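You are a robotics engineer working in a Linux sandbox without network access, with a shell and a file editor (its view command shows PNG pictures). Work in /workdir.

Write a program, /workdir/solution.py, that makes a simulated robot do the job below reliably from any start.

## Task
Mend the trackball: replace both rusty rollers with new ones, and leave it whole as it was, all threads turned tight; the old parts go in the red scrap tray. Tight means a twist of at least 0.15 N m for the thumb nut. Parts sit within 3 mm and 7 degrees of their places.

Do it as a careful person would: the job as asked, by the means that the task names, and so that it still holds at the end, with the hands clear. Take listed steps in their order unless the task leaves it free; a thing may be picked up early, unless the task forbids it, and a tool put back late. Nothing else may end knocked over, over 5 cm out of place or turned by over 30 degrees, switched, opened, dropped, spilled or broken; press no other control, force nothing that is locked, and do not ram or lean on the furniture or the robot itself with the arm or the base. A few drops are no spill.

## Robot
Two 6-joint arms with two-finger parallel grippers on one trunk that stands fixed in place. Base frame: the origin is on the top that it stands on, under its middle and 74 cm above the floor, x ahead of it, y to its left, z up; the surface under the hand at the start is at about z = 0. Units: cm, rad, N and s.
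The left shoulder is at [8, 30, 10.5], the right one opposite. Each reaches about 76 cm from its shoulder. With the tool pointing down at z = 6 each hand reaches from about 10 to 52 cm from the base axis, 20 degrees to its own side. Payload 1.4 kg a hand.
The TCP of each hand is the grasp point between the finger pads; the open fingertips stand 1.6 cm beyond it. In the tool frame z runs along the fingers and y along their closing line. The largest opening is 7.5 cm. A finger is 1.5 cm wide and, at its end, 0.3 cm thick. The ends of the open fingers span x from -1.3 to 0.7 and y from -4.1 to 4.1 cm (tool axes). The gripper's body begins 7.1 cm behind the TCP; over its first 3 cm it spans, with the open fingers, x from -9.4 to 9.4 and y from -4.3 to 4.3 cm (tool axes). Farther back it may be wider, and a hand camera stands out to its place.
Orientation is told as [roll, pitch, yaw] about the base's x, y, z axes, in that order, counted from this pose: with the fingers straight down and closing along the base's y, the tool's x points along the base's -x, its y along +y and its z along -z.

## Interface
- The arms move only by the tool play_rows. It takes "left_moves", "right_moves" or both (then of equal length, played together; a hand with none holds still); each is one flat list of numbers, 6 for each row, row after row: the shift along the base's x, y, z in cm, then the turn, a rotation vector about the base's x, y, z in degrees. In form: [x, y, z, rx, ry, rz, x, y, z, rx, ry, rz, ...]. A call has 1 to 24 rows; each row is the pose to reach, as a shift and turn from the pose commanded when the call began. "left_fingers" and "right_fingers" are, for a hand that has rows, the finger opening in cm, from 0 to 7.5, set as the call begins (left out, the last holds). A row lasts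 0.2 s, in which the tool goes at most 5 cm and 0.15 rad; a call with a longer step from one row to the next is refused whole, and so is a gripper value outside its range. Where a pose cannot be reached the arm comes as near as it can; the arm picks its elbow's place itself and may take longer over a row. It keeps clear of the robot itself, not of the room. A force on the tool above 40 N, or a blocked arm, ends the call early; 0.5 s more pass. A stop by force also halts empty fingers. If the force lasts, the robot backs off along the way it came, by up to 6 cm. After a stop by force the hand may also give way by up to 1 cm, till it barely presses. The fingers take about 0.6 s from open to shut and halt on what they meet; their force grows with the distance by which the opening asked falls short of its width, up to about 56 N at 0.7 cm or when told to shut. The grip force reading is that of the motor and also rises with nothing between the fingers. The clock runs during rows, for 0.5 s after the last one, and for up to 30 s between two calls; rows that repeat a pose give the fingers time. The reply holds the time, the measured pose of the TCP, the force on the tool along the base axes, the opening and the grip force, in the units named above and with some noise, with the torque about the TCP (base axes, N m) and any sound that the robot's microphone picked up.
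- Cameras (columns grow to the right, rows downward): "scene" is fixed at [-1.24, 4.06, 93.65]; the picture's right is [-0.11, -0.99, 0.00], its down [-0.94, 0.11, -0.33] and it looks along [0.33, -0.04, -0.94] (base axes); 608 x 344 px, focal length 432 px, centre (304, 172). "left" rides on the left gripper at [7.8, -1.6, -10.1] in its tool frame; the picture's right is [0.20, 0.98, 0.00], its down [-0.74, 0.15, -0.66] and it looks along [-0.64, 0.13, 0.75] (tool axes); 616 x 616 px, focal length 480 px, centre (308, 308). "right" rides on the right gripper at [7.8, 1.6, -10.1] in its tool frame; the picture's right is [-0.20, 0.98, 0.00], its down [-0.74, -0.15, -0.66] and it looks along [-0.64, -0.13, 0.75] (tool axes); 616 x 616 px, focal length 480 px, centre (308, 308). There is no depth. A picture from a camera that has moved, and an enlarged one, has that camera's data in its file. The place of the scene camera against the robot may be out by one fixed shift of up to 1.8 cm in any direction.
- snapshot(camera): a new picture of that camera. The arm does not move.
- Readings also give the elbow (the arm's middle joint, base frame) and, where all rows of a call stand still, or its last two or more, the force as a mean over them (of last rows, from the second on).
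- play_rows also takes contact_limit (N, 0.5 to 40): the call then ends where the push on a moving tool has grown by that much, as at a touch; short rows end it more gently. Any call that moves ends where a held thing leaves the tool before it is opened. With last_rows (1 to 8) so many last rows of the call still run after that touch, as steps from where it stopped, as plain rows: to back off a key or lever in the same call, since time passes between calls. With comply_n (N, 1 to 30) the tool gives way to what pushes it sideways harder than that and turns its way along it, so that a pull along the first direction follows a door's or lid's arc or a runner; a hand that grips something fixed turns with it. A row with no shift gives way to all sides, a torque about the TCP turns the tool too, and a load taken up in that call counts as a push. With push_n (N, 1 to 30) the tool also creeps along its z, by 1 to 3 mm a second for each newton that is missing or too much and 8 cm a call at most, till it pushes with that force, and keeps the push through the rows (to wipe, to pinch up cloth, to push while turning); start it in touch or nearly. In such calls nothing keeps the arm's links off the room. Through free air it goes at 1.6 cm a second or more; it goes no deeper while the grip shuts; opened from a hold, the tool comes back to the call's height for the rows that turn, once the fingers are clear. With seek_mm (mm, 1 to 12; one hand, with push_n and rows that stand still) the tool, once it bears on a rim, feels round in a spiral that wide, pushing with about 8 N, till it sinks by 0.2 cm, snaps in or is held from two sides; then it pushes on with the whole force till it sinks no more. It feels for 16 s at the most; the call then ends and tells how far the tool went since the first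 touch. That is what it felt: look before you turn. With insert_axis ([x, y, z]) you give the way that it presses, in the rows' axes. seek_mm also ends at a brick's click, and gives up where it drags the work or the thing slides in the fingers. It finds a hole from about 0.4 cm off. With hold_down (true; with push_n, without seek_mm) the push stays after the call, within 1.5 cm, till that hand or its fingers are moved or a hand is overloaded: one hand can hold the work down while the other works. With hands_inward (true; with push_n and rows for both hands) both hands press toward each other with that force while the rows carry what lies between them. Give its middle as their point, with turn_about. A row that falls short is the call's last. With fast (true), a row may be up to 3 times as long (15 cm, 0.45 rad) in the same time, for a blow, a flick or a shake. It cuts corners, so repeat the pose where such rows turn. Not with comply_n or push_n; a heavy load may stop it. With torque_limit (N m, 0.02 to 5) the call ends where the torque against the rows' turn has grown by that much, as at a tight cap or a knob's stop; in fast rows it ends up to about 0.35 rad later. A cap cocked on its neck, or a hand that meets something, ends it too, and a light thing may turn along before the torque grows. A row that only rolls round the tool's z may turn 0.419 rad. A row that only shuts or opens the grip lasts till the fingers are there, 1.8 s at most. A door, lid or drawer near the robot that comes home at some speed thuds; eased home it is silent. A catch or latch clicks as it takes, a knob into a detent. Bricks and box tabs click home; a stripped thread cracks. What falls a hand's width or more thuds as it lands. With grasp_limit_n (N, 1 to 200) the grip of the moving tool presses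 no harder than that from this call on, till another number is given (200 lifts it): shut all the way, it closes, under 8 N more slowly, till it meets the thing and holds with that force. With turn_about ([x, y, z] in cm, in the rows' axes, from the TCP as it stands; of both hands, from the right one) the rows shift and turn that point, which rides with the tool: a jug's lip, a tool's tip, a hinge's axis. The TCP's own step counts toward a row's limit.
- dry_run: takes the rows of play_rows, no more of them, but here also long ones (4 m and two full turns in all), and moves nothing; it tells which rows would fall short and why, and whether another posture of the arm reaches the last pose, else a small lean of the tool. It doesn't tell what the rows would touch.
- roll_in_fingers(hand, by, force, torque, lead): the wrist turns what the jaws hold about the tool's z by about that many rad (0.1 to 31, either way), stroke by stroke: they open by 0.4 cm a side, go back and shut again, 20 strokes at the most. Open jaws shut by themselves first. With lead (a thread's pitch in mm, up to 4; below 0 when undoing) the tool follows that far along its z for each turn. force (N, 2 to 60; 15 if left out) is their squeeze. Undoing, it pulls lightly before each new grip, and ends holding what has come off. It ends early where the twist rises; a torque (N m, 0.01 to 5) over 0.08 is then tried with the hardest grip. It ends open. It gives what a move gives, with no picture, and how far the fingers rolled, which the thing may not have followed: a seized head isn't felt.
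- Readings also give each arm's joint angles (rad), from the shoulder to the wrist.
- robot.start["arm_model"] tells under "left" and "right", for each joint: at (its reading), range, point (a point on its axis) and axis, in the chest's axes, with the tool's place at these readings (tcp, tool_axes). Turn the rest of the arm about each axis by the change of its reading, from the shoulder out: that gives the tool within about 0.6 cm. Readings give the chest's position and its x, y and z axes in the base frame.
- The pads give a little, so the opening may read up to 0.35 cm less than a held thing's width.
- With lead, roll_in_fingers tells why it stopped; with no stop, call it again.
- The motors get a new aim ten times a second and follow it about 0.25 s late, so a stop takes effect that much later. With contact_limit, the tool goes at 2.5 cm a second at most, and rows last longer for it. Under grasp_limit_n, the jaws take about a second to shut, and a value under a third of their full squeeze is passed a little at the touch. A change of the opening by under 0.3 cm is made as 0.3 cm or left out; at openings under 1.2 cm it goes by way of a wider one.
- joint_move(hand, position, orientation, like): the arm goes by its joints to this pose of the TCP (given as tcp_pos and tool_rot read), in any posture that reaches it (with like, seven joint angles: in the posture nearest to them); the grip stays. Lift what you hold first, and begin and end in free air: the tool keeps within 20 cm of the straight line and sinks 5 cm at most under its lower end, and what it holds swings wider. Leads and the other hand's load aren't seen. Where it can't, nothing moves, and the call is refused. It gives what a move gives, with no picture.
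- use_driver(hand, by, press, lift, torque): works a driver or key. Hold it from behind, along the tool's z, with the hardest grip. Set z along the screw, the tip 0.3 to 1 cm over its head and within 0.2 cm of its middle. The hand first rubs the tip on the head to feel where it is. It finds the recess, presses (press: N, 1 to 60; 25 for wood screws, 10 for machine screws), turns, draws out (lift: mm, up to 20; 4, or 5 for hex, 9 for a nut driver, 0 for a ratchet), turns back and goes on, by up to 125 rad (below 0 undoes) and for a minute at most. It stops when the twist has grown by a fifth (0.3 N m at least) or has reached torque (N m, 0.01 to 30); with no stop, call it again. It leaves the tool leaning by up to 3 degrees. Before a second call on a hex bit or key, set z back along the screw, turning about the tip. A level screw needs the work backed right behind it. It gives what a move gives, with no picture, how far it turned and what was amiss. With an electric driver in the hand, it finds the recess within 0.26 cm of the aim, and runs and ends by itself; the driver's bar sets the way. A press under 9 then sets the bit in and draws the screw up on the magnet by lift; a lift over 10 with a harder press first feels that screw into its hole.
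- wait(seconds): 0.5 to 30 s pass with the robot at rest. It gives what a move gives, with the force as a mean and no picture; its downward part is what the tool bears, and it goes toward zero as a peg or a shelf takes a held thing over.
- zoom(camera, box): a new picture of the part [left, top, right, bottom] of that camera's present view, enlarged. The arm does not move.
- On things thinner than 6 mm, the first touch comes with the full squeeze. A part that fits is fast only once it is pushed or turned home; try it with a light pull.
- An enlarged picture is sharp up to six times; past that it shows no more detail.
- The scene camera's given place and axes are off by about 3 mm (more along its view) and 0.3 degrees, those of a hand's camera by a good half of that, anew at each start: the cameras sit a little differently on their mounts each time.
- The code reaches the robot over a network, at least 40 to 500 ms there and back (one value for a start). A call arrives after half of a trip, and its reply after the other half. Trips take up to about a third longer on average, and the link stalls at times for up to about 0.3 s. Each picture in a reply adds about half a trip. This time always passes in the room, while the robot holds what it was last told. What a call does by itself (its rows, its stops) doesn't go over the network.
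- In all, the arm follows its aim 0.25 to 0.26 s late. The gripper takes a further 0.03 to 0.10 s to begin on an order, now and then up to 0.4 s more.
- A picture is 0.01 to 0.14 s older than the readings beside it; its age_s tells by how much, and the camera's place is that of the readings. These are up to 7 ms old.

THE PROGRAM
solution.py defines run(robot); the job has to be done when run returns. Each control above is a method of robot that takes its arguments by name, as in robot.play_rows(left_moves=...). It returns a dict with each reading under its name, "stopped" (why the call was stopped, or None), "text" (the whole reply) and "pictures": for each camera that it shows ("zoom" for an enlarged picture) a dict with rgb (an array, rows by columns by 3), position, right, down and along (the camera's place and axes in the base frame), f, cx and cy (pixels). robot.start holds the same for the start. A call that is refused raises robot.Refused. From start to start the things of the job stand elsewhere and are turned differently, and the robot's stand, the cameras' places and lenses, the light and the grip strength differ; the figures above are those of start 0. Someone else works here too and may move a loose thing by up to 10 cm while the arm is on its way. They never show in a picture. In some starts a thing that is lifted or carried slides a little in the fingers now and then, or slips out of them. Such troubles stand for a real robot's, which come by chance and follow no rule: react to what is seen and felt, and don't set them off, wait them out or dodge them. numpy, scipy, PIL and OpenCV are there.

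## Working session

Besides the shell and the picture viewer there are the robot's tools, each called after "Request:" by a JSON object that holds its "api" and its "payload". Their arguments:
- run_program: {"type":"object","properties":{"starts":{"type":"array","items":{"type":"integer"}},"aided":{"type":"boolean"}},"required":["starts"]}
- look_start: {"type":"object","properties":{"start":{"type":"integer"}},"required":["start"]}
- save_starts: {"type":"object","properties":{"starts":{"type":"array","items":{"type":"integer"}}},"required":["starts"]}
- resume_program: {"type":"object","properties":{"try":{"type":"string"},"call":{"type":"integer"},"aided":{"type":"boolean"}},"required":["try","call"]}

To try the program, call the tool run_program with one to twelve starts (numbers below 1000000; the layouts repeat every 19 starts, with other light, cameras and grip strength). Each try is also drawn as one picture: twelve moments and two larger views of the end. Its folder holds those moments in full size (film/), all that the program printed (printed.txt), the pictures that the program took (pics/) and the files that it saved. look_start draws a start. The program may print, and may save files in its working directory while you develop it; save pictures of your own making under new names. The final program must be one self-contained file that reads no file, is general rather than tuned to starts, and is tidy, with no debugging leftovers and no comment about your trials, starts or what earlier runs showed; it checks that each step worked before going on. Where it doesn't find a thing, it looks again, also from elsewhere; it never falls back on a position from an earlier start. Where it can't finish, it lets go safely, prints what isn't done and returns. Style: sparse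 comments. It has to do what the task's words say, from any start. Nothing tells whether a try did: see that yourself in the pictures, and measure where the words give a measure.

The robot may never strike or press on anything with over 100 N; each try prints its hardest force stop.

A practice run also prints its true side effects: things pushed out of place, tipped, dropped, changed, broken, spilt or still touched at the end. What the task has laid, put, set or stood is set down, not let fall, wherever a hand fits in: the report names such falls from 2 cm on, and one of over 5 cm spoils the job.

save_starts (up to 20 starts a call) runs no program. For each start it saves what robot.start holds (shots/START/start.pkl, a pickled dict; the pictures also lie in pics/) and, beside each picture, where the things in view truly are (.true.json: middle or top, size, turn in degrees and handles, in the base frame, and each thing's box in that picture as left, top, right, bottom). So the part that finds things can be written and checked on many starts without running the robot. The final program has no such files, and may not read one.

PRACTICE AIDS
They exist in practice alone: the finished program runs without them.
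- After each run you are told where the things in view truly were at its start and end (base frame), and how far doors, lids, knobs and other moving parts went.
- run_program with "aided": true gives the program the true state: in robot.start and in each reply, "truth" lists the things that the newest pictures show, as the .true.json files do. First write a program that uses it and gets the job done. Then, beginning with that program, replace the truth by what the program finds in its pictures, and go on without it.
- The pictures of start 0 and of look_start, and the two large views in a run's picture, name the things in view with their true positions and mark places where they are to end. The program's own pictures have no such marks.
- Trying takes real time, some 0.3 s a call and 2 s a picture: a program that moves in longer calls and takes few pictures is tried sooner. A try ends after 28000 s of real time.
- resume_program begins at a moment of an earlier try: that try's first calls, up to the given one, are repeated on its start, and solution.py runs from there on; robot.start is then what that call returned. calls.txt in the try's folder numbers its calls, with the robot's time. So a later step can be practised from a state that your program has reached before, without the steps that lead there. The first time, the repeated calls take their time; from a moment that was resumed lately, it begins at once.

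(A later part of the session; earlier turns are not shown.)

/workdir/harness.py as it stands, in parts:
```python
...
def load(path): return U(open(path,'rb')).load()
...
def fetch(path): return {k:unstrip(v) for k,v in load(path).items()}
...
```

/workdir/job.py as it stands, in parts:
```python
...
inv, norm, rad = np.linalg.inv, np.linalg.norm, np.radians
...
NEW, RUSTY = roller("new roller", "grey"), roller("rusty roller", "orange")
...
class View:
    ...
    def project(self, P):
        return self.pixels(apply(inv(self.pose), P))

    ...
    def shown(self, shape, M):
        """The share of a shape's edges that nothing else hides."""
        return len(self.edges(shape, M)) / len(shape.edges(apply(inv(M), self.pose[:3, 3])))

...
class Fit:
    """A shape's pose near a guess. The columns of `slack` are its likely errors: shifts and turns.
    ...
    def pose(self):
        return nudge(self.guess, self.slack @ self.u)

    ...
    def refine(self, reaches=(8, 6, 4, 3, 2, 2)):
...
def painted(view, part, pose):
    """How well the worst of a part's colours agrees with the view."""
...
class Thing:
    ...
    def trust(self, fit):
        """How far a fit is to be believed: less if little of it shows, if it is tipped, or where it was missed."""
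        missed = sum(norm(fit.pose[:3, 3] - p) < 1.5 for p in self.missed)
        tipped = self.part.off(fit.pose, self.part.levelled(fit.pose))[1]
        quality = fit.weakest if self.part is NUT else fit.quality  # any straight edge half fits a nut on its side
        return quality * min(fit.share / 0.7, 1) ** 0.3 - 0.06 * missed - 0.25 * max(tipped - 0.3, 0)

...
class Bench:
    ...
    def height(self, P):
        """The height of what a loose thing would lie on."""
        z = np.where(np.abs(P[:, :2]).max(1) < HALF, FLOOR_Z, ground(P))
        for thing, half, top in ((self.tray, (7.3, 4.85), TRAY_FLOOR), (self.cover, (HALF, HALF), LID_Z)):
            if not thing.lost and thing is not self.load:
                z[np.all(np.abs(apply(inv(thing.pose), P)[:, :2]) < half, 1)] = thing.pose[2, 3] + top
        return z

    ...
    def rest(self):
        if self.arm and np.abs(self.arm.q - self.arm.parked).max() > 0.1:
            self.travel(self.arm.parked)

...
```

```bash
cd /workdir && sed -n 346,425p runs/044_start115/trace.txt | cut -c1-175; echo ======; sed -n 362,434p runs/044_start117/trace.txt | cut -c1-175
```

```text
#563 STEP 17 turning the nuts on tight
#564   travel left (-4.38 -11.89 7.64 y-60 l0) 6.6s
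#565   locate thumb nut 0.68/1.00 [0.05 -0.06 -0.05 0.8 1.5 0.0] (-4.01 -12.01 1.38 y0)  case 0.50/85[0.14 0.17 -0.05 0.2 -0.0 0.0] ar 0.58/258[0.05 0.00 -0.08 0.1 0.0 0.2]
#567    settle z5.13 [0.12 0.09 -0.23] -> [0.06 0.04 0.09 0.2 0.0 -0.6] n1 F[5.1, -7.2, 1.8] T[0.03, 0.12, -0.09] w3.67 g0
#568   locate thumb nut 0.72/1.00 [0.02 -0.00 -0.04 1.2 0.7 -0.0] (-4.00 -12.01 1.38 y0)  case 0.65/50[-0.01 0.01 -0.01 0.0 0.0 0.1] ar 0.57/225[0.02 0.01 -0.05 0.1 0.0 0.1]
#573    settle z3.63 [0.08 0.02 0.09] -> [0.06 0.00 0.01 -0.0 0.2 -0.5] n4 F[2.3, -2.0, 1.2] T[0.11, 0.0, -0.03] w3.67 g0
#574   locate thumb nut 0.70/1.00 [-0.02 0.01 -0.04 1.1 0.9 -0.0] (-4.02 -11.99 1.37 y0)  case - ar 0.55/167[0.05 0.10 -0.04 0.2 0.0 0.1]
#578    settle z3.12 [-0.02 -0.06 -0.01] -> [0.03 -0.02 -0.02 0.1 0.2 -0.3] n3 F[0.4, -0.8, 0.9] T[0.09, 0.01, 0.02] w3.67 g0
#579    grip (0, 30) (-4.17 -11.82 3.16 y-59 l0) F[1.6, -1.5, 1.0] T[0.04, 0.01, 0.0] w2.34 g24
#582   load thumb nut 0.71/0.59 [-0.05 0.02 -0.01 0.2 0.6 0.0] (-4.07 -12.09 3.84 y-60) w2.34 case 0.74/55[0.00 -0.01 0.04 -0.1 -0.0 0.1] ar 0.60/189[0.03 0.00 -0.11 0.2 -0.0 
#584   travel left (4.74 -5.33 11.09 y68 l1) 10.2s
#585   load thumb nut 0.69/0.59 [-0.01 0.01 0.03 0.1 0.5 0.0] (4.67 -5.03 9.22 y67) w2.34 case 0.59/458[-0.08 -0.03 -0.07 0.1 0.2 -0.1] ar 0.58/151[-0.01 -0.01 0.03 -0.1 -0.0 
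#593    settle z9.36 [0.09 0.18 -0.20] -> [0.04 -0.06 -0.08 -0.4 0.3 -0.1] n7 F[4.4, -3.8, 0.7] T[-0.02, 0.03, 0.04] w2.34 g30
#594   load thumb nut 0.68/0.59 [-0.01 0.00 0.02 0.0 0.2 0.0] (4.96 -4.96 7.73 y67) w2.34 case 0.55/370[0.03 -0.06 0.10 -0.1 -0.1 -0.0] ar 0.58/131[0.01 -0.00 0.02 -0.1 -0.0 0
#602    settle z8.93 [0.08 0.16 -0.23] -> [-0.06 0.01 -0.21 -0.3 0.5 -0.6] n7 F[-0.8, 0.4, -0.8] T[0.06, -0.02, 0.04] w2.34 g30
#603   load thumb nut 0.70/0.59 [-0.01 0.00 0.01 0.0 0.1 0.0] (5.00 -4.99 7.34 y68) w2.34 case 0.55/358[-0.05 -0.02 0.04 -0.0 0.1 -0.1] ar 0.60/135[0.01 -0.01 0.04 -0.0 -0.1 0
#614    settle z8.69 [-0.00 0.09 -0.34] -> [-0.06 0.04 0.00 0.0 0.2 -0.5] n10 F[1.4, -1.9, 0.5] T[0.03, 0.0, 0.0] w2.34 g30
#617    wind -3.79 [0.15 -0.22 0.29 -0.9 -0.1 0.9] F[2.2, -1.7, 2.5] T[-0.18, 0.03, 0.08] w2.34 g30
#619    stud [-0.27 -0.02  1.83] (5.15 -4.94 8.55 y-149 l2) F[-4.3, 4.7, -5.3] T[-0.03, -0.09, 0.06] w2.34 g30
#623    stud [-0.28  0.    1.92] (5.04 -4.83 8.84 y-149 l2) F[-2.9, 3.3, -8.0] T[-0.01, -0.09, 0.05] w2.34 g30
#625    grip (3.7199999999999998,) (5.30 -4.91 8.52 y-148 l2) F[-3.5, 2.8, -1.4] T[-0.04, -0.02, -0.03] w3.72 g0
#626   travel left (4.67 -4.74 11.35 y-41 l2) 7.2s
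#627   gauge 0.500 -> 0.504 case 0.73/121[-0.10 0.02 -0.06 0.1 0.2 -0.0] ar -
#628    settle z10.00 [0.06 0.05 -0.11] -> [0.08 0.02 -0.11 0.1 0.0 -0.4] n0 F[-7.1, 6.4, -2.3] T[-0.04, 0.01, 0.02] w3.72 g0
#629    settle z8.80 [0.08 0.16 -0.00] -> [0.08 0.16 -0.00 0.1 0.1 -0.2] n0 F[6.5, -6.0, 2.9] T[0.05, 0.08, -0.02] w3.72 g0
#633    settle z8.80 [0.11 -0.19 0.24] -> [0.04 -0.02 0.00 -0.1 -0.1 -0.4] n2 F[-3.2, 1.8, -2.1] T[-0.06, 0.0, 0.04] w3.72 g0
#634    wind 0.19 [0.11 0.03 0.06 -0.2 -0.2 -0.3] F[3.8, -1.9, 1.1] T[-0.16, 0.08, -0.06] w2.29 g20
#637    settle z8.80 [0.10 0.01 -0.05] -> [-0.00 0.00 -0.05 0.1 0.2 -0.8] n1 F[2.1, -1.4, 1.0] T[-0.02, 0.01, 0.03] w3.69 g0
#638    wind 0.18 [0.04 0.03 0.05 -0.1 -0.1 -0.4] F[-1.7, 3.4, 0.2] T[-0.19, -0.01, -0.06] w2.34 g25
#640    settle z8.81 [0.08 -0.03 -0.00] -> [0.08 -0.03 -0.00 -0.0 -0.1 -0.8] n0 F[-1.1, 2.4, -0.1] T[0.01, -0.06, 0.08] w3.74 g0
#641    wind 0.18 [0.08 0.11 0.04 -0.1 -0.2 -0.3] F[1.2, 0.4, 1.0] T[-0.2, -0.01, -0.11] w2.31 g24
#645    settle z8.81 [0.08 -0.10 -0.04] -> [-0.01 0.04 -0.23 0.1 0.2 -0.4] n2 F[1.4, 0.0, -0.6] T[-0.01, 0.0, 0.02] w3.72 g0
#646    wind 0.19 [0.11 0.05 0.20 0.1 -0.4 -0.2] F[1.5, -0.6, 2.0] T[-0.11, -0.03, -0.08] w2.24 g14
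#651    settle z8.81 [0.16 0.13 -0.12] -> [0.11 -0.07 -0.07 -0.2 -0.1 0.0] n3 F[2.4, -2.9, 2.0] T[-0.01, -0.02, 0.05] w3.74 g0
#652    wind 0.20 [-0.03 0.09 0.05 0.5 -0.2 -0.3] F[3.9, -2.0, 1.8] T[-0.1, 0.09, -0.06] w2.26 g19
#656    settle z8.81 [0.08 -0.13 0.25] -> [-0.02 0.05 -0.03 0.6 -0.1 -0.6] n2 F[-2.8, 2.1, -2.9] T[0.02, -0.04, 0.0] w3.67 g0
#657    wind 0.18 [0.09 -0.03 0.10 -0.2 -0.2 -0.5] F[-9.7, 9.0, 0.7] T[-0.19, 0.05, -0.08] w2.34 g26
#662    settle z8.82 [0.22 -0.15 0.13] -> [0.02 0.03 -0.10 0.2 -0.1 -0.7] n3 F[-3.7, 3.6, -2.6] T[0.01, -0.02, -0.01] w3.72 g0
#663    wind 0.18 [0.08 0.02 0.04 0.1 -0.4 -0.3] F[3.7, -3.3, 3.7] T[-0.14, 0.11, -0.06] w2.34 g25
#665    settle z8.82 [0.08 0.01 -0.06] -> [0.08 0.01 -0.06 -0.2 0.2 -0.6] n0 F[-7.3, 6.5, -2.5] T[-0.07, -0.06, 0.01] w3.72 g0
#666    wind 0.19 [0.08 0.04 0.04 0.1 -0.3 -0.0] F[-0.6, 1.4, 0.6] T[-0.07, -0.02, -0.07] w2.26 g20
#669    settle z8.82 [0.23 -0.08 0.09] -> [-0.01 0.08 -0.04 -0.2 0.5 -0.5] n1 F[-1.2, 0.7, -0.3] T[-0.02, 0.08, 0.01] w3.77 g0
#670    wind 0.19 [0.10 0.09 0.04 0.5 -0.5 -0.3] F[-4.3, 3.4, 0.1] T[-0.09, -0.07, -0.01] w2.24 g14
#674    settle z8.83 [0.08 -0.01 0.29] -> [0.07 0.02 -0.13 0.3 -0.1 -0.0] n2 F[-1.9, 2.2, -1.9] T[0.01, -0.05, 0.06] w3.72 g0
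#675    wind 0.20 [0.13 0.03 0.11 0.0 -0.3 -0.0] F[-3.3, 3.7, -0.3] T[-0.18, 0.07, -0.06] w2.31 g24
#677    settle z8.83 [0.01 0.03 -0.10] -> [0.01 0.03 -0.10 -0.1 0.2 -0.6] n0 F[9.1, -7.2, 3.0] T[0.1, -0.01, 0.08] w3.72 g0
#678    wind 0.19 [0.08 0.05 0.02 0.1 0.0 -0.0] F[-4.4, 4.7, 0.2] T[-0.09, -0.06, -0.04] w2.34 g25
#680    settle z8.83 [0.02 -0.01 0.02] -> [0.02 -0.01 0.02 -0.1 0.0 -0.5] n0 F[-2.0, 2.1, -1.0] T[-0.04, -0.05, 0.04] w3.74 g0
#681    wind 0.18 [0.07 0.07 -0.03 0.3 0.2 -0.4] F[-9.0, 7.8, -0.3] T[-0.17, 0.04, -0.08] w2.31 g20
#683    settle z8.84 [0.01 0.00 0.33] -> [0.01 0.00 0.33 -0.3 -0.1 -0.5] n0 F[-1.3, 0.9, -1.5] T[0.03, -0.04, 0.07] w3.72 g0
#684    wind 0.19 [0.03 0.11 -0.26 0.3 0.3 -0.2] F[-9.6, 9.4, -7.7] T[-0.11, 0.05, -0.08] w2.21 g15
#688    settle z8.84 [-0.05 -0.04 0.25] -> [0.02 -0.02 0.21 0.3 -0.7 -0.4] n2 F[4.8, -3.6, 0.7] T[0.12, 0.0, 0.0] w3.72 g0
#689    wind 0.19 [0.02 0.08 -0.18 0.4 0.1 -0.1] F[-2.6, 4.1, -1.0] T[-0.16, 0.11, -0.06] w2.29 g20
#693    settle z8.84 [0.11 -0.05 0.37] -> [0.05 -0.06 0.15 -0.1 -0.1 -0.3] n2 F[-4.4, 3.8, -3.0] T[0.01, -0.06, 0.01] w3.69 g0
#694    wind 0.19 [0.06 0.09 -0.06 0.3 0.2 -0.1] F[-0.8, 0.9, -0.4] T[-0.11, -0.03, -0.07] w2.34 g25
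#697    settle z8.84 [0.07 0.05 0.30] -> [0.02 -0.04 0.08 -0.5 -0.1 -0.8] n1 F[-3.6, 2.6, -2.5] T[-0.04, -0.02, 0.01] w3.74 g0
#698    wind 0.18 [0.08 0.03 0.03 0.1 -0.2 -0.1] F[7.6, -6.2, 4.1] T[0.01, 0.12, -0.09] w2.31 g24
#702    settle z8.85 [0.15 0.06 0.20] -> [0.04 0.08 -0.05 -0.1 0.1 -0.4] n2 F[-2.6, 1.8, -0.4] T[-0.05, 0.05, 0.03] w3.72 g0
#703    wind 0.19 [0.10 0.04 0.06 0.1 -0.5 -0.2] F[6.6, -6.6, 5.3] T[-0.06, 0.03, -0.06] w2.24 g15
#705    settle z8.85 [-0.05 0.03 -0.15] -> [-0.05 0.02 -0.15 -0.1 0.4 -0.7] n0 F[-8.6, 7.8, -4.3] T[-0.01, -0.08, 0.06] w3.72 g0
#706    wind 0.18 [0.20 0.01 0.12 0.1 -0.5 -0.3] F[5.6, -3.5, 5.5] T[-0.12, -0.04, -0.1] w2.26 g20
#708    settle z8.85 [-0.02 0.03 -0.15] -> [-0.02 0.03 -0.15 -0.0 0.3 -0.7] n0 F[-0.8, 0.6, -0.5] T[0.02, -0.05, 0.02] w3.77 g0
#709    wind 0.18 [0.12 -0.04 0.11 -0.0 -0.3 -0.3] F[-0.5, 1.7, 3.7] T[-0.16, 0.01, -0.07] w2.34 g25
#712    settle z8.86 [0.01 0.08 -0.18] -> [0.01 0.01 0.06 -0.1 0.1 -0.8] n1 F[2.1, -0.3, 0.7] T[0.0, 0.0, 0.03] w3.72 g0
#713    wind 0.18 [0.05 0.08 -0.05 0.3 -0.1 -0.0] F[-2.6, 4.3, 1.2] T[-0.22, 0.07, -0.08] w2.34 g25
#715    settle z8.86 [0.02 -0.02 0.09] -> [0.02 -0.02 0.09 -0.1 -0.0 -0.6] n0 F[9.0, -6.9, 2.6] T[0.06, 0.04, 0.08] w3.74 g0
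#716    wind 0.19 [0.03 0.06 -0.11 0.2 0.1 -0.1] F[2.3, -1.5, 0.2] T[-0.02, 0.01, -0.04] w2.29 g20
#720    settle z8.86 [0.02 -0.12 0.26] -> [0.00 -0.04 -0.03 0.0 -0.2 -0.4] n2 F[-1.6, 3.3, -2.4] T[-0.04, 0.04, 0.02] w3.69 g0
#721    wind 0.19 [0.08 0.13 0.08 0.3 -0.4 0.0] F[-4.1, 3.1, -1.2] T[-0.07, 0.0, -0.06] w2.21 g15
#724    settle z8.87 [-0.04 -0.10 0.01] -> [-0.04 -0.08 0.04 0.1 0.1 -0.5] n1 F[5.9, -4.8, 1.9] T[0.07, 0.02, 0.01] w3.72 g0
#725    wind 0.19 [0.09 -0.03 0.18 0.1 -0.3 -0.1] F[-8.0, 5.5, -4.1] T[-0.02, -0.09, -0.04] w2.29 g19
#729    settle z8.87 [0.05 0.11 -0.02] -> [0.03 0.00 -0.18 -0.2 0.1 -0.4] n2 F[-5.9, 5.4, -4.0] T[-0.04, -0.02, 0.03] w3.69 g0
#730    wind 0.19 [0.09 0.05 0.17 0.3 -0.4 -0.1] F[-0.8, 1.3, 1.2] T[-0.07, -0.02, -0.08] w2.37 g25
#730 MISHAP Mishap: a nut does not run down its thread
#730 RECOVER {'keep': True}
#731    grip (3.5700000000000003,) (4.88 -4.88 9.04 y-36 l1) F[-2.1, 2.2, -1.0] T[-0.01, 0.01, -0.03] w3.56 g0
#733   travel left (4.91 -4.83 11.60 y-40 l3) 3.9s
#734   gauge 0.571 -> 0.611 case 0.75/100[0.01 0.05 -0.02 0.1 0.0 -0.0] ar -
#735    settle z10.11 [0.04 0.01 -0.14] -> [0.06 -0.01 -0.15 0.1 0.2 -0.6] n0 F[-1.5, 2.9, -1.5] T[0.02, -0.01, 0.03] w3.56 g0
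#737    settle z8.91 [0.14 -0.15 0.18] -> [-0.07 0.00 -0.06 0.4 0.1 -0.6] n1 F[5.4, -4.7, 2.7] T[0.07, 0.03, -0.02] w3.56 g0
======
#636    settle z3.10 [-0.06 0.02 -0.15] -> [-0.01 0.00 -0.18 -0.2 0.2 0.1] n3 F[2.3, 0.9, -0.3] T[-0.09, 0.03, -0.01] w3.69 g0
#637    grip (0, 30) (-0.18 -12.05 3.25 y15 l9) F[-2.6, -2.0, 0.0] T[0.05, -0.03, 0.07] w2.34 g28
#640   load thumb nut 0.79/0.60 [0.05 -0.00 0.05 0.0 0.4 -0.0] (0.00 -11.98 3.77 y15) w2.34 case 0.54/156[-0.01 -0.01 0.05 0.0 -0.1 0.0] ar 0.65/146[0.02 0.02 -0.02 0.0 -0.0 -
#641   travel right (4.99 -5.18 11.36 y118 l10) 5.1s
#642   load thumb nut 0.90/0.60 [-0.00 -0.01 0.00 -0.0 0.2 0.0] (4.94 -4.96 9.61 y118) w2.34 case 0.56/408[0.04 0.10 0.12 0.1 -0.2 0.0] ar 0.65/303[0.01 -0.02 0.02 -0.1 -0.0 -
#649    settle z9.49 [0.13 0.16 0.21] -> [0.04 -0.05 -0.10 -0.1 0.1 -0.0] n6 F[-4.0, -4.0, -3.2] T[-0.07, 0.0, 0.02] w2.34 g28
#650   load thumb nut 0.89/0.59 [-0.00 -0.01 0.00 0.0 0.1 -0.0] (4.81 -4.95 7.79 y118) w2.34 case 0.57/371[-0.08 0.10 0.08 0.1 -0.0 0.1] ar 0.65/197[-0.00 0.01 -0.01 -0.0 0.0 
#658    settle z9.04 [0.07 0.03 -0.02] -> [-0.04 0.06 0.09 0.4 0.1 0.1] n7 F[-0.2, -0.3, 0.8] T[-0.01, -0.07, 0.03] w2.34 g27
#659   load thumb nut 0.88/0.59 [-0.01 -0.01 -0.03 -0.1 -0.1 0.0] (4.90 -5.00 7.13 y118) w2.34 case 0.53/326[-0.07 0.15 0.05 0.2 -0.0 0.0] ar 0.65/163[0.01 -0.01 0.01 -0.1 -0.
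#670    settle z8.76 [-0.20 -0.12 0.07] -> [-0.02 -0.14 0.05 0.0 0.4 -0.3] n10 F[2.9, 2.4, 0.7] T[-0.04, 0.05, 0.02] w2.31 g27
#672    wind -2.79 [0.18 -0.15 0.17 -0.3 -0.2 0.5] F[-1.5, -0.2, 1.2] T[-0.12, 0.05, 0.06] w2.31 g27
#674    stud [ 0.04 -0.08  1.94] (4.93 -4.81 8.59 y-42 l10) F[-3.0, -3.6, -7.3] T[0.14, -0.13, 0.11] w2.31 g26
#678    stud [ 0.02 -0.08  1.96] (4.86 -4.77 8.86 y-42 l10) F[-7.8, -5.8, -10.8] T[-0.02, -0.09, 0.01] w2.31 g26
#680    grip (3.7199999999999998,) (4.97 -4.78 8.91 y-42 l10) F[-4.2, -3.6, -1.6] T[0.01, -0.02, -0.01] w3.72 g0
#681   travel right (4.74 -5.13 11.19 y38 l9) 5.7s
#682   gauge 0.515 -> 0.561 case 0.65/242[0.01 0.06 0.11 0.2 -0.1 -0.2] ar 0.68/136[0.00 0.00 -0.01 -0.0 0.0 0.0]
#684    settle z10.04 [-0.01 0.26 -0.22] -> [-0.06 -0.11 -0.09 -0.5 0.3 0.2] n1 F[-4.8, -3.8, -1.3] T[-0.03, 0.0, 0.05] w3.72 g0
#685    settle z8.84 [0.05 0.03 0.07] -> [0.05 0.03 0.07 0.3 0.0 0.0] n0 F[5.8, 4.6, 3.4] T[-0.03, 0.08, -0.05] w3.72 g0
#690    settle z8.79 [0.22 -0.22 0.08] -> [0.08 -0.03 0.02 -0.1 -0.3 0.0] n3 F[3.4, 3.7, 1.5] T[0.0, 0.03, -0.02] w3.72 g0
#691    wind 0.20 [-0.16 0.09 -0.00 -0.0 0.4 -0.2] F[1.5, 1.5, 0.1] T[-0.02, -0.06, -0.09] w2.21 g24
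#695    settle z8.80 [0.22 -0.17 0.03] -> [-0.00 -0.04 0.01 -0.3 0.1 -0.1] n2 F[-0.5, 0.3, -0.7] T[-0.03, 0.02, -0.01] w3.69 g0
#696    wind 0.19 [-0.01 0.10 -0.06 0.2 0.1 -0.3] F[-9.0, -6.8, -0.3] T[-0.03, -0.15, -0.06] w2.29 g35
#701    settle z8.80 [0.14 -0.13 -0.06] -> [0.19 0.07 -0.16 0.4 -0.2 -0.1] n3 F[5.2, 3.1, 3.0] T[0.01, 0.05, 0.04] w3.69 g0
#702    wind 0.19 [-0.28 -0.05 0.15 -0.2 0.5 -0.4] F[5.1, 3.9, 3.2] T[-0.17, 0.01, -0.08] w2.34 g36
#705    settle z8.80 [0.18 -0.11 0.04] -> [0.01 0.04 -0.12 -0.0 -0.0 0.0] n1 F[-5.5, -3.2, -1.3] T[-0.02, -0.05, -0.02] w3.74 g0
#706    wind 0.20 [-0.13 0.14 0.11 0.2 0.2 -0.3] F[6.7, 4.8, 4.8] T[0.01, -0.17, -0.06] w2.29 g35
#710    settle z8.81 [0.02 -0.12 -0.11] -> [-0.00 -0.03 0.15 0.2 0.1 -0.2] n2 F[5.6, 5.3, 1.6] T[-0.06, 0.03, 0.01] w3.69 g0
#711    wind 0.19 [-0.08 0.15 -0.23 -0.3 0.3 -0.2] F[-10.8, -7.7, 0.2] T[-0.06, -0.28, -0.08] w2.21 g23
#714    settle z8.81 [0.07 -0.07 0.09] -> [-0.05 -0.02 0.13 0.1 0.0 0.2] n1 F[2.9, 2.4, 0.9] T[-0.08, 0.06, 0.0] w3.72 g0
#715    wind 0.20 [-0.08 0.11 -0.14 -0.1 0.2 -0.3] F[-2.2, -0.9, 0.6] T[-0.15, -0.19, -0.07] w2.29 g34
#718    settle z8.81 [0.02 -0.13 0.16] -> [-0.02 -0.02 0.21 0.6 0.3 -0.4] n1 F[2.6, 1.8, 0.6] T[0.08, 0.0, 0.03] w3.69 g0
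#719    wind 0.19 [-0.05 0.16 -0.20 -0.1 0.2 -0.2] F[-2.2, -2.9, -2.1] T[-0.02, -0.09, -0.06] w2.34 g36
#724    settle z8.82 [0.08 -0.10 0.07] -> [-0.06 -0.06 -0.13 -0.0 0.2 -0.2] n3 F[9.9, 8.9, 4.0] T[-0.09, 0.01, 0.05] w3.74 g0
#725    wind 0.19 [-0.02 0.06 -0.04 0.2 0.1 -0.4] F[8.0, 7.3, 3.9] T[-0.19, -0.13, -0.08] w2.31 g40
#730    settle z8.82 [0.08 -0.06 -0.28] -> [-0.01 0.02 0.03 0.2 0.0 -0.0] n3 F[2.9, 2.3, 2.1] T[-0.07, 0.03, 0.01] w3.72 g0
#731    wind 0.20 [-0.10 0.10 -0.01 0.3 -0.1 -0.2] F[10.2, 8.5, 4.4] T[-0.12, 0.01, -0.09] w2.24 g29
#736    settle z8.82 [0.15 -0.02 -0.17] -> [0.02 0.02 -0.05 0.4 0.1 -0.3] n3 F[-6.7, -5.0, -2.1] T[0.1, 0.0, 0.03] w3.72 g0
#737    wind 0.19 [-0.23 0.09 -0.04 -0.1 0.2 -0.3] F[-0.2, 0.2, -0.7] T[-0.16, -0.12, -0.03] w2.26 g29
#742    settle z8.83 [-0.03 -0.23 -0.23] -> [0.04 0.08 -0.11 0.4 0.4 -0.1] n3 F[6.3, 4.8, 1.8] T[0.01, 0.05, 0.03] w3.74 g0
#743    wind 0.19 [-0.15 0.09 0.02 -0.3 0.3 -0.2] F[-3.3, -4.0, 0.4] T[0.08, -0.09, -0.06] w2.34 g36
#747    settle z8.83 [0.07 -0.21 0.06] -> [0.02 0.05 0.01 0.0 0.2 0.0] n2 F[7.2, 5.5, 1.8] T[-0.05, 0.01, 0.0] w3.72 g0
#748    wind 0.20 [-0.12 0.10 -0.08 -0.2 0.4 -0.2] F[-11.0, -8.2, 0.0] T[0.03, -0.37, -0.05] w2.34 g41
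#751    settle z8.83 [0.09 -0.16 0.01] -> [-0.05 0.01 0.04 0.1 -0.3 -0.2] n1 F[1.4, 1.8, -0.2] T[0.01, 0.01, 0.01] w3.72 g0
#752    wind 0.19 [-0.11 0.20 -0.01 0.2 0.2 -0.1] F[10.7, 8.4, 3.8] T[-0.12, 0.15, -0.06] w2.26 g35
#755    settle z8.83 [0.05 -0.23 -0.31] -> [0.01 -0.06 0.00 0.1 0.0 -0.2] n1 F[5.6, 5.5, 2.8] T[-0.02, 0.0, 0.01] w3.77 g0
#756    wind 0.19 [-0.11 0.20 -0.03 0.1 0.0 -0.2] F[0.4, -0.2, -0.5] T[0.01, -0.08, -0.06] w2.21 g23
#760    settle z8.84 [0.26 -0.06 0.31] -> [-0.00 -0.03 -0.04 0.3 0.3 0.0] n2 F[-1.1, -0.6, -0.4] T[0.01, 0.06, 0.02] w3.72 g0
#761    wind 0.19 [-0.08 0.15 0.16 0.5 0.4 -0.4] F[-7.7, -6.5, 0.5] T[-0.01, -0.07, -0.07] w2.31 g35
#766    settle z8.84 [0.11 -0.10 -0.03] -> [-0.04 -0.08 -0.22 -0.0 0.3 -0.1] n3 F[10.1, 8.5, 3.5] T[-0.07, 0.0, 0.04] w3.72 g0
#767    wind 0.20 [-0.10 0.15 0.08 0.2 0.2 -0.1] F[1.4, -0.5, 0.0] T[0.01, 0.02, -0.06] w2.34 g36
#770    settle z8.84 [-0.04 -0.24 -0.37] -> [-0.02 -0.08 0.12 -0.1 -0.1 -0.1] n1 F[-3.5, -1.5, -0.9] T[-0.04, -0.06, 0.03] w3.74 g0
#771    wind 0.19 [-0.08 -0.22 -0.06 -0.3 0.4 -0.4] F[7.2, 5.2, 2.5] T[-0.09, 0.01, -0.07] w2.29 g34
#775    settle z8.85 [-0.26 -0.48 -0.96] -> [0.04 0.02 0.17 0.7 0.2 0.0] n2 F[5.3, 4.2, 2.6] T[-0.02, 0.01, -0.02] w3.69 g0
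#776    wind 0.19 [-0.02 0.07 0.44 -0.2 -0.3 -0.3] F[-8.5, -7.9, -5.2] T[0.03, -0.06, -0.05] w1.98 g0
#779    settle z8.85 [0.09 -0.08 0.05] -> [0.07 -0.07 0.08 -0.0 -0.0 0.0] n1 F[0.7, 0.7, -0.2] T[-0.04, 0.02, 0.02] w3.69 g0
#780    wind 0.19 [-0.03 -0.03 -0.01 -0.3 -0.1 -0.5] F[0.6, -1.0, 0.1] T[-0.04, 0.0, -0.05] w1.98 g0
#784    settle z8.85 [-0.04 -0.30 -0.29] -> [-0.09 -0.06 -0.00 0.0 0.1 -0.2] n2 F[-1.6, -1.7, -0.3] T[0.03, -0.06, 0.01] w3.69 g0
#785    wind 0.19 [0.28 -0.01 0.31 0.1 -0.5 -0.5] F[6.4, 4.1, 2.4] T[-0.06, -0.04, -0.04] w1.98 g0
#790    settle z8.86 [-0.09 -0.26 -0.16] -> [-0.20 -0.26 -0.13 -0.5 0.4 -0.1] n3 F[7.5, 6.5, 3.0] T[-0.06, 0.0, -0.01] w3.69 g0
#791    wind 0.20 [0.01 -0.02 0.10 -0.2 0.1 -0.1] F[9.3, 6.0, 2.4] T[0.0, -0.03, -0.08] w1.98 g0
#794    settle z8.86 [-0.01 -0.18 -0.20] -> [-0.05 -0.01 -0.19 0.4 0.2 -0.3] n1 F[-10.7, -7.5, -4.1] T[0.09, -0.01, -0.02] w3.69 g0
#795    wind 0.19 [0.18 0.04 0.05 -0.2 -0.3 -0.4] F[10.3, 7.7, 3.4] T[-0.11, 0.03, -0.06] w1.98 g0
#799    settle z8.86 [-0.11 -0.30 0.05] -> [-0.06 -0.05 0.02 0.4 0.2 -0.3] n2 F[10.8, 7.9, 3.4] T[0.02, 0.05, 0.0] w3.69 g0
#800    wind 0.19 [0.14 -0.03 0.08 -0.0 -0.0 -0.1] F[6.7, 4.9, 2.0] T[-0.08, 0.03, -0.03] w1.98 g0
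#805    settle z8.87 [-0.00 -0.16 -0.16] -> [-0.01 -0.06 0.17 0.2 0.1 -0.1] n3 F[5.9, 4.7, 2.3] T[-0.06, 0.0, 0.0] w3.69 g0
#806    wind 0.20 [-0.03 -0.02 0.12 -0.1 0.2 -0.2] F[9.7, 7.5, 3.3] T[-0.07, -0.01, -0.06] w1.98 g0
#806 MISHAP Mishap: a nut does not run down its thread
#806 RECOVER {'keep': True}
#807    grip (3.1799999999999997,) (5.02 -5.06 9.57 y43 l7) F[2.2, 1.4, 1.2] T[-0.02, 0.05, 0.02] w3.17 g0
#809   travel right (4.88 -5.07 11.24 y37 l10) 3.4s
#811   locate thumb nut 0.75/1.00 [-1.39 -1.11 -0.64 1.0 0.7 0.0] (3.60 -6.14 6.28 y-0)  case 0.65/252[-0.01 0.00 0.00 -0.0 -0.0 -0.0] ar 0.72/137[0.00 -0.00 -0.01 0.0 0.0 -0.
#811   gauge 0.589 -> None case 0.65/252[-0.01 0.00 0.00 -0.0 -0.0 -0.0] ar 0.72/137[0.00 -0.00 -0.01 0.0 0.0 -0.0]
#811 MISHAP Mishap: a nut is not on its stud
```

```bash
cd /workdir && sed -n 1,45p runs/044_start113/trace.txt | cut -c1-150; ls runs/044_start113 | grep spot | head -24 | tr '\n' ' '; echo; grep -n -B14 -A6 "MISHAP" runs/044_start114/trace.txt | cut -c1-150; cat show.py
```

```text
#0 CHECKPOINT 00 t=0
#0 STEP 0 making ready
#2 CHECKPOINT 01 t=5
#2 STEP 1 finding the trackball
#3   travel left (-2.35 2.05 17.84 y-45 l10) 4.4s
#4   board [('0.72/0.31', '[-2.07 4.39 0.03 -0.6 1.1 2.1]')]
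#5   travel left (-2.09 2.17 16.01 y-44 l4) 4.0s
#6   peer ((0, 0), 0, 16) case 0.75/633[-0.48 -0.33 -0.04 0.4 -0.5 -0.2] ar 0.69/300[-0.01 -0.01 -0.01 0.0 -0.0 0.0]
#7   travel left (-2.16 2.04 14.15 y2 l4) 4.1s
#8   peer ((0, 0), 0.8, 14) case 0.74/487[-0.09 0.06 0.00 0.1 -0.0 -0.0] ar -
#9   travel left (-2.13 1.98 14.03 y-89 l4) 4.4s
#10   peer ((0, 0), -0.8, 14) case 0.72/529[0.16 0.05 0.01 -0.0 -0.1 0.3] ar 0.69/233[0.00 0.00 -0.00 -0.0 0.0 0.0]
#10 CHECKPOINT 02 t=22
#10 STEP 2 finding the tray and the new rollers
#11   travel left (-5.51 32.51 15.02 y-2 l1) 5.2s
#17   scene shift [-1.21 -0.67 -0.35 -0.1 -0.3 2.3] origin in base [31.49  8.05  0.01] by scene [29.81  7.02 -0.02] 3.9s
#17   spot scrap tray ('0.64/0.86', '(-1.54 -29.33 1.45 y-2)') 1.2s
#17   spot new roller ('0.69/0.98', '(0.40 -10.59 2.34 y176)') 2.0s
#17   spot new roller None 1.9s
#17   spot new roller None 1.6s
#17   spot new roller None 1.9s
#17   spot new roller None 1.7s
#17   spot new roller None 2.1s
#17   spot new roller None 1.8s
#18   travel right (-2.16 -2.62 15.94 y54 l14) 24.3s
#19   peer ((0, 0), 0, 16) case 0.66/693[1.08 -1.46 -0.69 -5.4 2.6 3.6] ar 0.71/215[0.00 -0.04 -0.01 0.1 -0.2 0.0]
#20   travel right (-1.65 -2.54 13.95 y104 l8) 4.0s
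#21   peer ((0, 0), 0.8, 14) case 0.70/572[0.09 -0.03 -0.09 -0.1 0.1 -0.2] ar 0.71/442[-0.00 -0.01 0.00 0.0 -0.0 0.0]
#22   travel right (-1.52 -2.64 14.00 y13 l8) 4.6s
#23   peer ((0, 0), -0.8, 14) case 0.74/473[-0.01 0.07 0.06 0.0 -0.1 0.2] ar 0.67/118[0.00 0.00 0.01 -0.0 0.1 0.0]
#24   travel right (-12.20 -23.63 13.09 y54 l4) 4.8s
#25   peer (array([-14., -26.]), 0) case 0.65/285[-0.37 0.28 0.16 0.3 0.1 0.2] ar 0.68/476[-0.07 0.09 -0.09 0.1 -0.0 -0.2]
#25   spot new roller None 2.4s
#25   peer (array([-20., -12.]), 0) None
#26   travel right (-1.90 -15.98 12.80 y45 l4) 6.1s
#27   peer (array([  0., -14.]), 0) case 0.71/278[0.04 0.14 0.13 0.4 -0.2 0.1] ar 0.68/277[-0.03 -0.04 0.04 -0.0 -0.1 -0.0]
#27   spot new roller None 2.0s
#28   travel right (3.26 -29.20 12.96 y18 l4) 5.3s
#29   peer (array([  6., -28.]), 0) case - ar 0.80/65[0.15 0.11 0.19 0.3 -0.5 0.0]
#29   spot new roller None 1.6s
#30   travel right (-6.45 -40.64 15.01 y2 l5) 4.9s
#31   travel left (7.39 -2.63 12.89 y-38 l8) 4.1s
#32   peer (array([10., -4.]), 0) case 0.81/144[0.19 0.42 -0.07 0.1 -0.1 0.1] ar -
#32   spot new roller None 1.4s
#33   travel left (-2.19 2.02 12.92 y-41 l4) 5.0s
k0017_spot001.pkl k0017_spot002.pkl k0017_spot003.pkl k0017_spot004.pkl k0017_spot005.pkl k0017_spot006.pkl k0017_spot007.pkl k0017_spot008.pkl k0025_spot009.pkl k0027_spot010.pkl k0029_spot011.pkl k0032_spot012.pkl k0034_spot013.pkl k0042_spot014.pkl k0045_spot015.pkl k0047_spot016.pkl k0049_spot017.pkl k0056_spot018.pkl k0056_spot019.pkl k0056_spot020.pkl k0056_spot021.pkl k0056_spot022.pkl k0056_spot023.pkl k0058_spot024.pkl 
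216-#329   load new roller 0.82/0.57 [-0.06 -0.03 -0.01 -0.0 -0.1 -0.2] (-2.42 -26.62 4.87 y125) w1.30 case - ar -
217-#331   travel right (3.30 -0.59 6.37 y89 l9) 7.4s
218-#332   load new roller 0.75/0.57 [0.00 -0.01 0.00 0.0 0.0 0.1] (3.30 -0.27 5.36 y90) w1.30 case 0.66/518[-0.03 -0.09 -0.13 -0.2 0.1 -0.0] ar -
219-#341    settle z5.44 [0.11 0.03 0.43] -> [0.06 -0.00 -0.04 -0.1 -0.2 0.0] n8 F[-5.7, -6.3, -2.3] T[0.08, -0.02, -0.04] w1.30 g26
220-#342   load new roller 0.81/0.57 [-0.00 -0.01 0.01 0.0 -0.0 0.2] (3.27 -0.15 4.63 y90) w1.30 case 0.65/478[-0.05 -0.01 0.01 -0.1 0.1 -0.0] ar -
221-#351    settle z4.94 [0.00 -0.06 0.09] -> [-0.03 -0.01 0.01 -0.1 0.1 0.2] n8 F[5.0, 5.1, 1.1] T[-0.05, 0.0, -0.01] w1.30 g27
222-#352   load new roller 0.77/0.56 [-0.00 -0.00 -0.00 0.0 0.5 0.1] (3.43 -0.14 4.00 y90) w1.30 case 0.63/451[-0.01 -0.04 -0.05 -0.1 0.0 -0.0] ar -
223-#357    settle z4.64 [-0.09 0.08 -0.20] -> [-0.01 0.00 -0.16 0.4 0.3 -0.0] n4 F[-6.4, -7.1, -2.1] T[0.04, 0.03, 0.02] w1.30 g27
224-#358   load new roller 0.76/0.56 [-0.00 -0.00 0.00 0.0 0.2 0.0] (3.43 -0.13 3.97 y90) w1.30 case 0.65/440[0.02 -0.04 0.02 -0.0 -0.0 -0.1] ar -
225-#360    grip (2.75,) (3.43 -0.61 5.02 y90 l11) F[-3.0, -2.2, -0.8] T[-0.04, 0.0, 0.02] w2.81 g0
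226-#362   locate new roller 0.80/1.00 [0.04 0.00 0.14 -6.5 0.0 2.0] (3.39 0.00 3.74 y92)  case 0.67/582[-0.09 0.01 0.01 -0.0 0.1 0.1] ar 0.52/87[0.01
227-#363   travel right (-11.82 -35.56 15.00 y-2 l2) 5.8s
228-#364   travel left (1.17 1.57 10.23 y-41 l5) 4.1s
229-#365   locate new roller 0.66/1.00 [0.02 -0.07 0.06 -0.6 -0.1 -0.5] (3.40 -0.07 3.80 y91)  case 0.69/591[-0.04 0.12 0.09 -0.0 -0.1 -0.1] ar 0.59/5
230:#365 MISHAP Mishap: a new roller does not sit right
231-#365 RECOVER {'keep': True}
232-#367   travel left (-11.15 37.12 15.41 y1 l3) 5.3s
233-#368   travel right (3.19 -0.43 9.39 y92 l5) 4.1s
234-#369   locate new roller 0.79/1.00 [-0.02 0.03 -0.02 0.4 0.1 0.4] (3.38 -0.04 3.78 y92)  case 0.68/624[-0.04 0.02 -0.08 -0.0 0.1 -0.1] ar 0.53/44[
235-#371    settle z6.65 [0.02 -0.02 0.35] -> [0.05 0.04 0.03 0.4 -0.0 0.1] n1 F[-7.9, -7.7, -3.1] T[0.11, -0.01, 0.02] w2.81 g0
236-#372   locate new roller 0.76/1.00 [-0.01 -0.04 0.03 -0.1 -0.0 -0.1] (3.37 -0.07 3.82 y92)  case 0.67/521[-0.06 0.08 -0.07 -0.1 0.1 0.1] ar -
from harness import *
import glob
# show.py run n1 n2 ... [w=..] [crop=l,t,r,b]
run=glob.glob('/workdir/runs/'+sys.argv[1]+'*')[0]; o=dict(a.split('=') for a in sys.argv[2:] if '=' in a); ims=[]
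for n in [a for a in sys.argv[2:] if '=' not in a]:
  for f in sorted(glob.glob(run+'/k%04d_*.pkl'%int(n)))[:1]:
    d=fetch(f); v=d['view']; items=[tuple(i) for i in d['items']]
    v.screens=job.Group([])
    if 'raw' in o: items=[]
    elif len(items)>1: items=[items[0],(job.Group(items[1:]),job.HERE)]
    im=dv.overlay(v,items,2,tuple(map(int,o['crop'].split(','))) if 'crop' in o else (0,0,616,480),rad=float(o.get('rad',1.2)))
    ims.append(dv.label(cv2.resize(im,None,fx=int(o.get('w',500))/im.shape[1],fy=int(o.get('w',500))/im.shape[1],interpolation=cv2.INTER_AREA),os.path.basename(f)[1:-4]))
dv.save('/workdir/v/a.png',dv.tile(ims,min(len(ims),int(o.get('c',3)))))
```

```bash
cd /workdir && cat > t24.py <<'EOF'
from harness import *
from job import *
import glob
tiles=[]; p=np.array([-13.4,-0.8,2.2])
for f in sorted(glob.glob('runs/044_start113/k*_spot*.pkl')):
    v=fetch(f)['view']; uv=v.project(p)
    if not np.all((uv>0)&(uv<v.size)): continue
    r=7.0*v.f/norm(p-v.pose[:3,3]); s=100/r
    A=np.array([[s,0,100-s*uv[0]],[0,s,100-s*uv[1]]])
    im=(v.rgb*(0.55+0.45*v.free[...,None])).astype(np.uint8)
    t=cv2.warpAffine(im,A,(200,200)); cv2.putText(t,os.path.basename(f)[1:-4],(2,12),0,0.4,(255,255,0)); tiles.append(t)
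tiles=tiles[:24]
while len(tiles)%6: tiles.append(np.zeros_like(tiles[0]))
cv2.imwrite('v/a.png',np.vstack([np.hstack(tiles[i:i+6]) for i in range(0,len(tiles),6)])[...,::-1])
EOF
python t24.py
```

```text
(no output)
```

View /workdir/v/a.png

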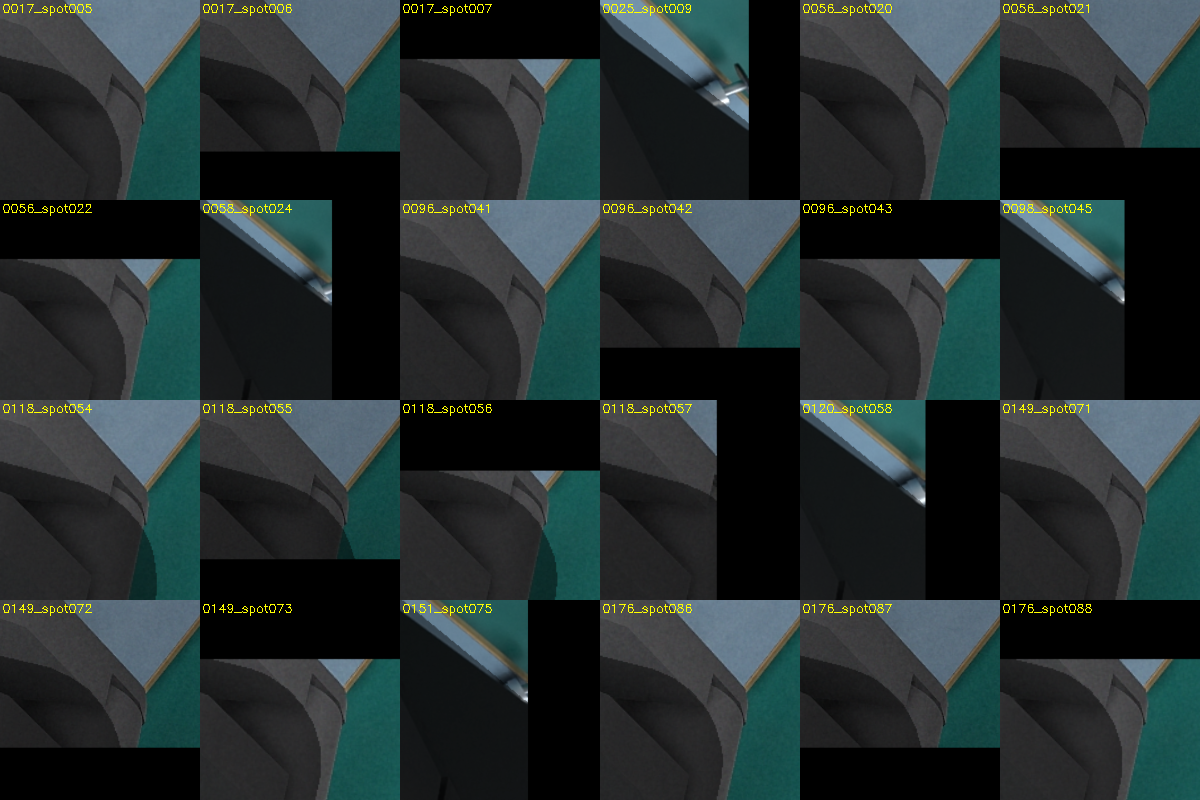

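```bash
cd /workdir && cat > t25.py <<'EOF'
from harness import *
from job import *
import glob
rows=[]
for run in sorted(glob.glob('runs/03[345]_*')+glob.glob('runs/04[14]_*')):
    if not os.path.exists(run+'/cp_06.pkl'): continue
    try: n,(k,j)=load(run+'/cp_06.pkl')
    except Exception as e: print(run,e); continue
    for f in sorted(glob.glob(run+'/k*_spot*.pkl')):
        if int(os.path.basename(f)[1:5])>n: continue
        d=fetch(f)
        if not d['items']: continue
        shape,M=d['items'][0]; v=d['view']
        things=[t for t in j.new+[j.tray] if t.part.shape is shape]
        if not things: continue
        t=things[0]; good=any(norm(t.pose[:2,3]-M[:2,3])<2 for t in things)
        fit=Fit([v],shape,M,np.r_[[0.01]*3,[0.001]*3]).refine((2,)); fit.share=v.shown(shape,M); t.missed=[]
        dz=M[2,3]-t.part.rest[2,3]-j.height(M[None,:3,3])[0] if t.part is NEW else 0
        rows.append((t.part.name,good,t.trust(fit),fit.quality,fit.weakest,fit.share,painted(v,t.part,M),dz,f[5:],M[:3,3]))
for name in ('new roller','scrap tray'):
    G=[r for r in rows if r[0]==name and r[1]]; B=[r for r in rows if r[0]==name and not r[1]]
    print(name,len(G),len(B))
    for k,l in ((2,'trust'),(3,'q'),(4,'weak'),(6,'paint'),(7,'dz')): print('  good',l,np.percentile([r[k] for r in G],[0,2,10,50,90,100]))
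    print('  ratio',np.percentile([r[4]/r[3] for r in G],[0,2,10,50,90,100]))
    for r in B: print('  BAD tr%.2f q%.2f w%.2f sh%.2f p%.2f dz%.2f'%r[2:8],r[8],r[9])
    for r in sorted(G,key=lambda r:r[4])[:8]: print('  good tr%.2f q%.2f w%.2f sh%.2f p%.2f dz%.2f'%r[2:8],r[8],r[9])
EOF
time python t25.py
```

```text
new roller 107 21
  good trust [0.53 0.55 0.59 0.68 0.74 0.78]
  good q [0.55 0.55 0.59 0.68 0.74 0.79]
  good weak [0.37 0.39 0.53 0.65 0.72 0.76]
  good paint [0.57 0.64 0.74 1.   1.   1.  ]
  good dz [-0.74 -0.68 -0.31 -0.03  0.14  0.9 ]
  ratio [0.67 0.71 0.88 0.95 0.99 1.  ]
  BAD tr0.51 q0.59 w0.34 sh0.42 p1.00 dz-4.86 033_start72/k0017_spot005.pkl [-1.08 -4.8   2.42]
  BAD tr0.51 q0.59 w0.34 sh0.42 p1.00 dz-4.86 033_start72/k0017_spot006.pkl [-1.08 -4.8   2.42]
  BAD tr0.47 q0.52 w0.35 sh0.52 p1.00 dz-4.85 033_start72/k0017_spot008.pkl [-1.21 -4.83  2.43]
  BAD tr0.51 q0.51 w0.42 sh0.83 p1.00 dz-0.01 034_start87/k0017_spot005.pkl [  4.24 -33.65   2.37]
  BAD tr0.53 q0.53 w0.45 sh0.88 p0.72 dz-0.34 034_start93/k0018_spot003.pkl [  3.26 -38.75   0.64]
  BAD tr0.51 q0.51 w0.46 sh0.75 p0.63 dz-0.00 035_start101/k0019_spot007.pkl [-29.29 -10.01   0.98]
  BAD tr0.47 q0.54 w0.27 sh0.43 p0.84 dz-4.74 041_start48/k0017_spot005.pkl [-0.32 -4.75  2.54]
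  BAD tr0.56 q0.60 w0.53 sh0.99 p1.00 dz-0.83 044_start113/k0034_spot013.pkl [ 5.99 -5.28  6.45]
  BAD tr0.51 q0.52 w0.42 sh0.94 p1.00 dz-0.99 044_start113/k0060_spot025.pkl [ 6.17 -4.3   6.29]
  BAD tr0.53 q0.56 w0.48 sh0.97 p1.00 dz-0.85 044_start113/k0067_spot028.pkl [ 5.53 -5.91  6.43]
  BAD tr0.58 q0.75 w0.71 sh0.48 p0.00 dz1.62 044_start113/k0071_spot030.pkl [14.39 -4.62  4.  ]
  BAD tr0.61 q0.65 w0.19 sh0.57 p1.00 dz1.31 044_start113/k0080_spot034.pkl [18.01 -6.2   2.29]
  BAD tr0.50 q0.57 w0.16 sh0.50 p0.62 dz2.03 044_start113/k0089_spot038.pkl [ 18.86 -15.12   3.01]
  BAD tr0.52 q0.53 w0.45 sh0.93 p1.00 dz-0.70 044_start113/k0100_spot046.pkl [ 5.82 -4.64  6.58]
  BAD tr0.49 q0.55 w0.27 sh0.48 p0.96 dz1.13 044_start113/k0111_spot051.pkl [ 18.06 -14.7    2.11]
  BAD tr0.51 q0.53 w0.44 sh0.95 p1.00 dz-0.67 044_start113/k0122_spot059.pkl [ 5.81 -4.66  6.61]
  BAD tr0.52 q0.55 w0.50 sh0.92 p1.00 dz-0.95 044_start113/k0129_spot062.pkl [ 5.64 -5.98  6.33]
  BAD tr0.62 q0.72 w0.67 sh0.66 p0.00 dz1.72 044_start113/k0133_spot064.pkl [14.17 -4.39  4.1 ]
  BAD tr0.60 q0.64 w0.55 sh0.99 p1.00 dz-0.79 044_start113/k0160_spot079.pkl [ 5.95 -5.25  6.49]
  BAD tr0.49 q0.51 w0.39 sh0.91 p1.00 dz-0.96 044_start113/k0180_spot091.pkl [ 6.1  -4.32  6.32]
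  BAD tr0.49 q0.52 w0.45 sh0.94 p1.00 dz-0.86 044_start113/k0187_spot094.pkl [ 5.6  -5.95  6.42]
  good tr0.54 q0.55 w0.37 sh0.66 p1.00 dz-0.03 041_start48/k0017_spot003.pkl [-14.31  -2.13   2.35]
  good tr0.55 q0.55 w0.39 sh0.92 p1.00 dz-0.10 044_start114/k0017_spot002.pkl [ -2.09 -26.97   2.28]
  good tr0.55 q0.55 w0.39 sh0.92 p1.00 dz-0.10 044_start114/k0017_spot003.pkl [ -2.09 -26.97   2.28]
  good tr0.57 q0.57 w0.40 sh0.95 p1.00 dz-0.15 044_start114/k0017_spot004.pkl [ -2.1  -26.97   2.23]
  good tr0.57 q0.57 w0.40 sh0.95 p1.00 dz-0.15 044_start114/k0017_spot005.pkl [ -2.1  -26.97   2.23]
  good tr0.59 q0.59 w0.46 sh0.99 p1.00 dz-0.05 035_start101/k0019_spot002.pkl [ -6.83 -22.06   2.33]
  good tr0.55 q0.55 w0.50 sh0.97 p0.69 dz0.65 034_start92/k0027_spot010.pkl [-15.85  -4.52   1.63]
  good tr0.58 q0.58 w0.50 sh1.00 p0.75 dz0.05 035_start105/k0017_spot003.pkl [-19.69 -19.35   1.03]
scrap tray 56 5
  good trust [0.45 0.47 0.56 0.72 0.83 0.87]
  good q [0.49 0.51 0.6  0.75 0.84 0.87]
  good weak [0.45 0.46 0.51 0.7  0.83 0.86]
  good paint [1. 1. 1. 1. 1. 1.]
  good dz [0. 0. 0. 0. 0. 0.]
  ratio [0.76 0.77 0.88 0.96 1.   1.  ]
  BAD tr0.49 q0.52 w0.40 sh0.58 p1.00 dz0.00 033_start85/k0019_spot008.pkl [  9.71 -20.5    2.02]
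  BAD tr0.62 q0.71 w0.60 sh0.44 p1.00 dz0.00 034_start89/k0017_spot001.pkl [ 10.84 -20.32   1.89]
  BAD tr0.66 q0.77 w0.77 sh0.41 p1.00 dz0.00 034_start93/k0018_spot001.pkl [ 10.67 -25.8    1.99]
  BAD tr0.56 q0.65 w0.61 sh0.43 p1.00 dz0.00 035_start105/k0017_spot001.pkl [ 10.91 -25.93   1.55]
  BAD tr0.59 q0.59 w0.53 sh0.69 p1.00 dz0.00 044_start111/k0017_spot001.pkl [  6.6  -20.21   2.15]
  good tr0.47 q0.51 w0.45 sh0.53 p1.00 dz0.00 041_start45/k0025_spot013.pkl [  7.74 -21.01   1.68]
  good tr0.60 q0.60 w0.46 sh0.68 p1.00 dz0.00 034_start88/k0017_spot001.pkl [  5.66 -17.99   1.51]
  good tr0.60 q0.60 w0.46 sh0.82 p1.00 dz0.00 044_start111/k0025_spot006.pkl [  7.34 -22.53   1.61]
  good tr0.45 q0.49 w0.47 sh0.51 p1.00 dz0.00 041_start45/k0029_spot015.pkl [  8.45 -23.06   1.47]
  good tr0.62 q0.67 w0.51 sh0.54 p1.00 dz0.00 044_start116/k0029_spot024.pkl [  8.08 -22.86   1.83]
  good tr0.55 q0.60 w0.51 sh0.54 p1.00 dz0.00 044_start109/k0017_spot001.pkl [  7.87 -22.92   1.77]
  good tr0.54 q0.54 w0.51 sh1.00 p1.00 dz0.00 033_start85/k0019_spot004.pkl [  8.3  -22.99   1.57]
  good tr0.53 q0.53 w0.52 sh0.80 p1.00 dz0.00 035_start103/k0017_spot004.pkl [  6.97 -21.55   1.11]
real	0m12.858s
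user	0m8.556s
sys	0m0.384s
```

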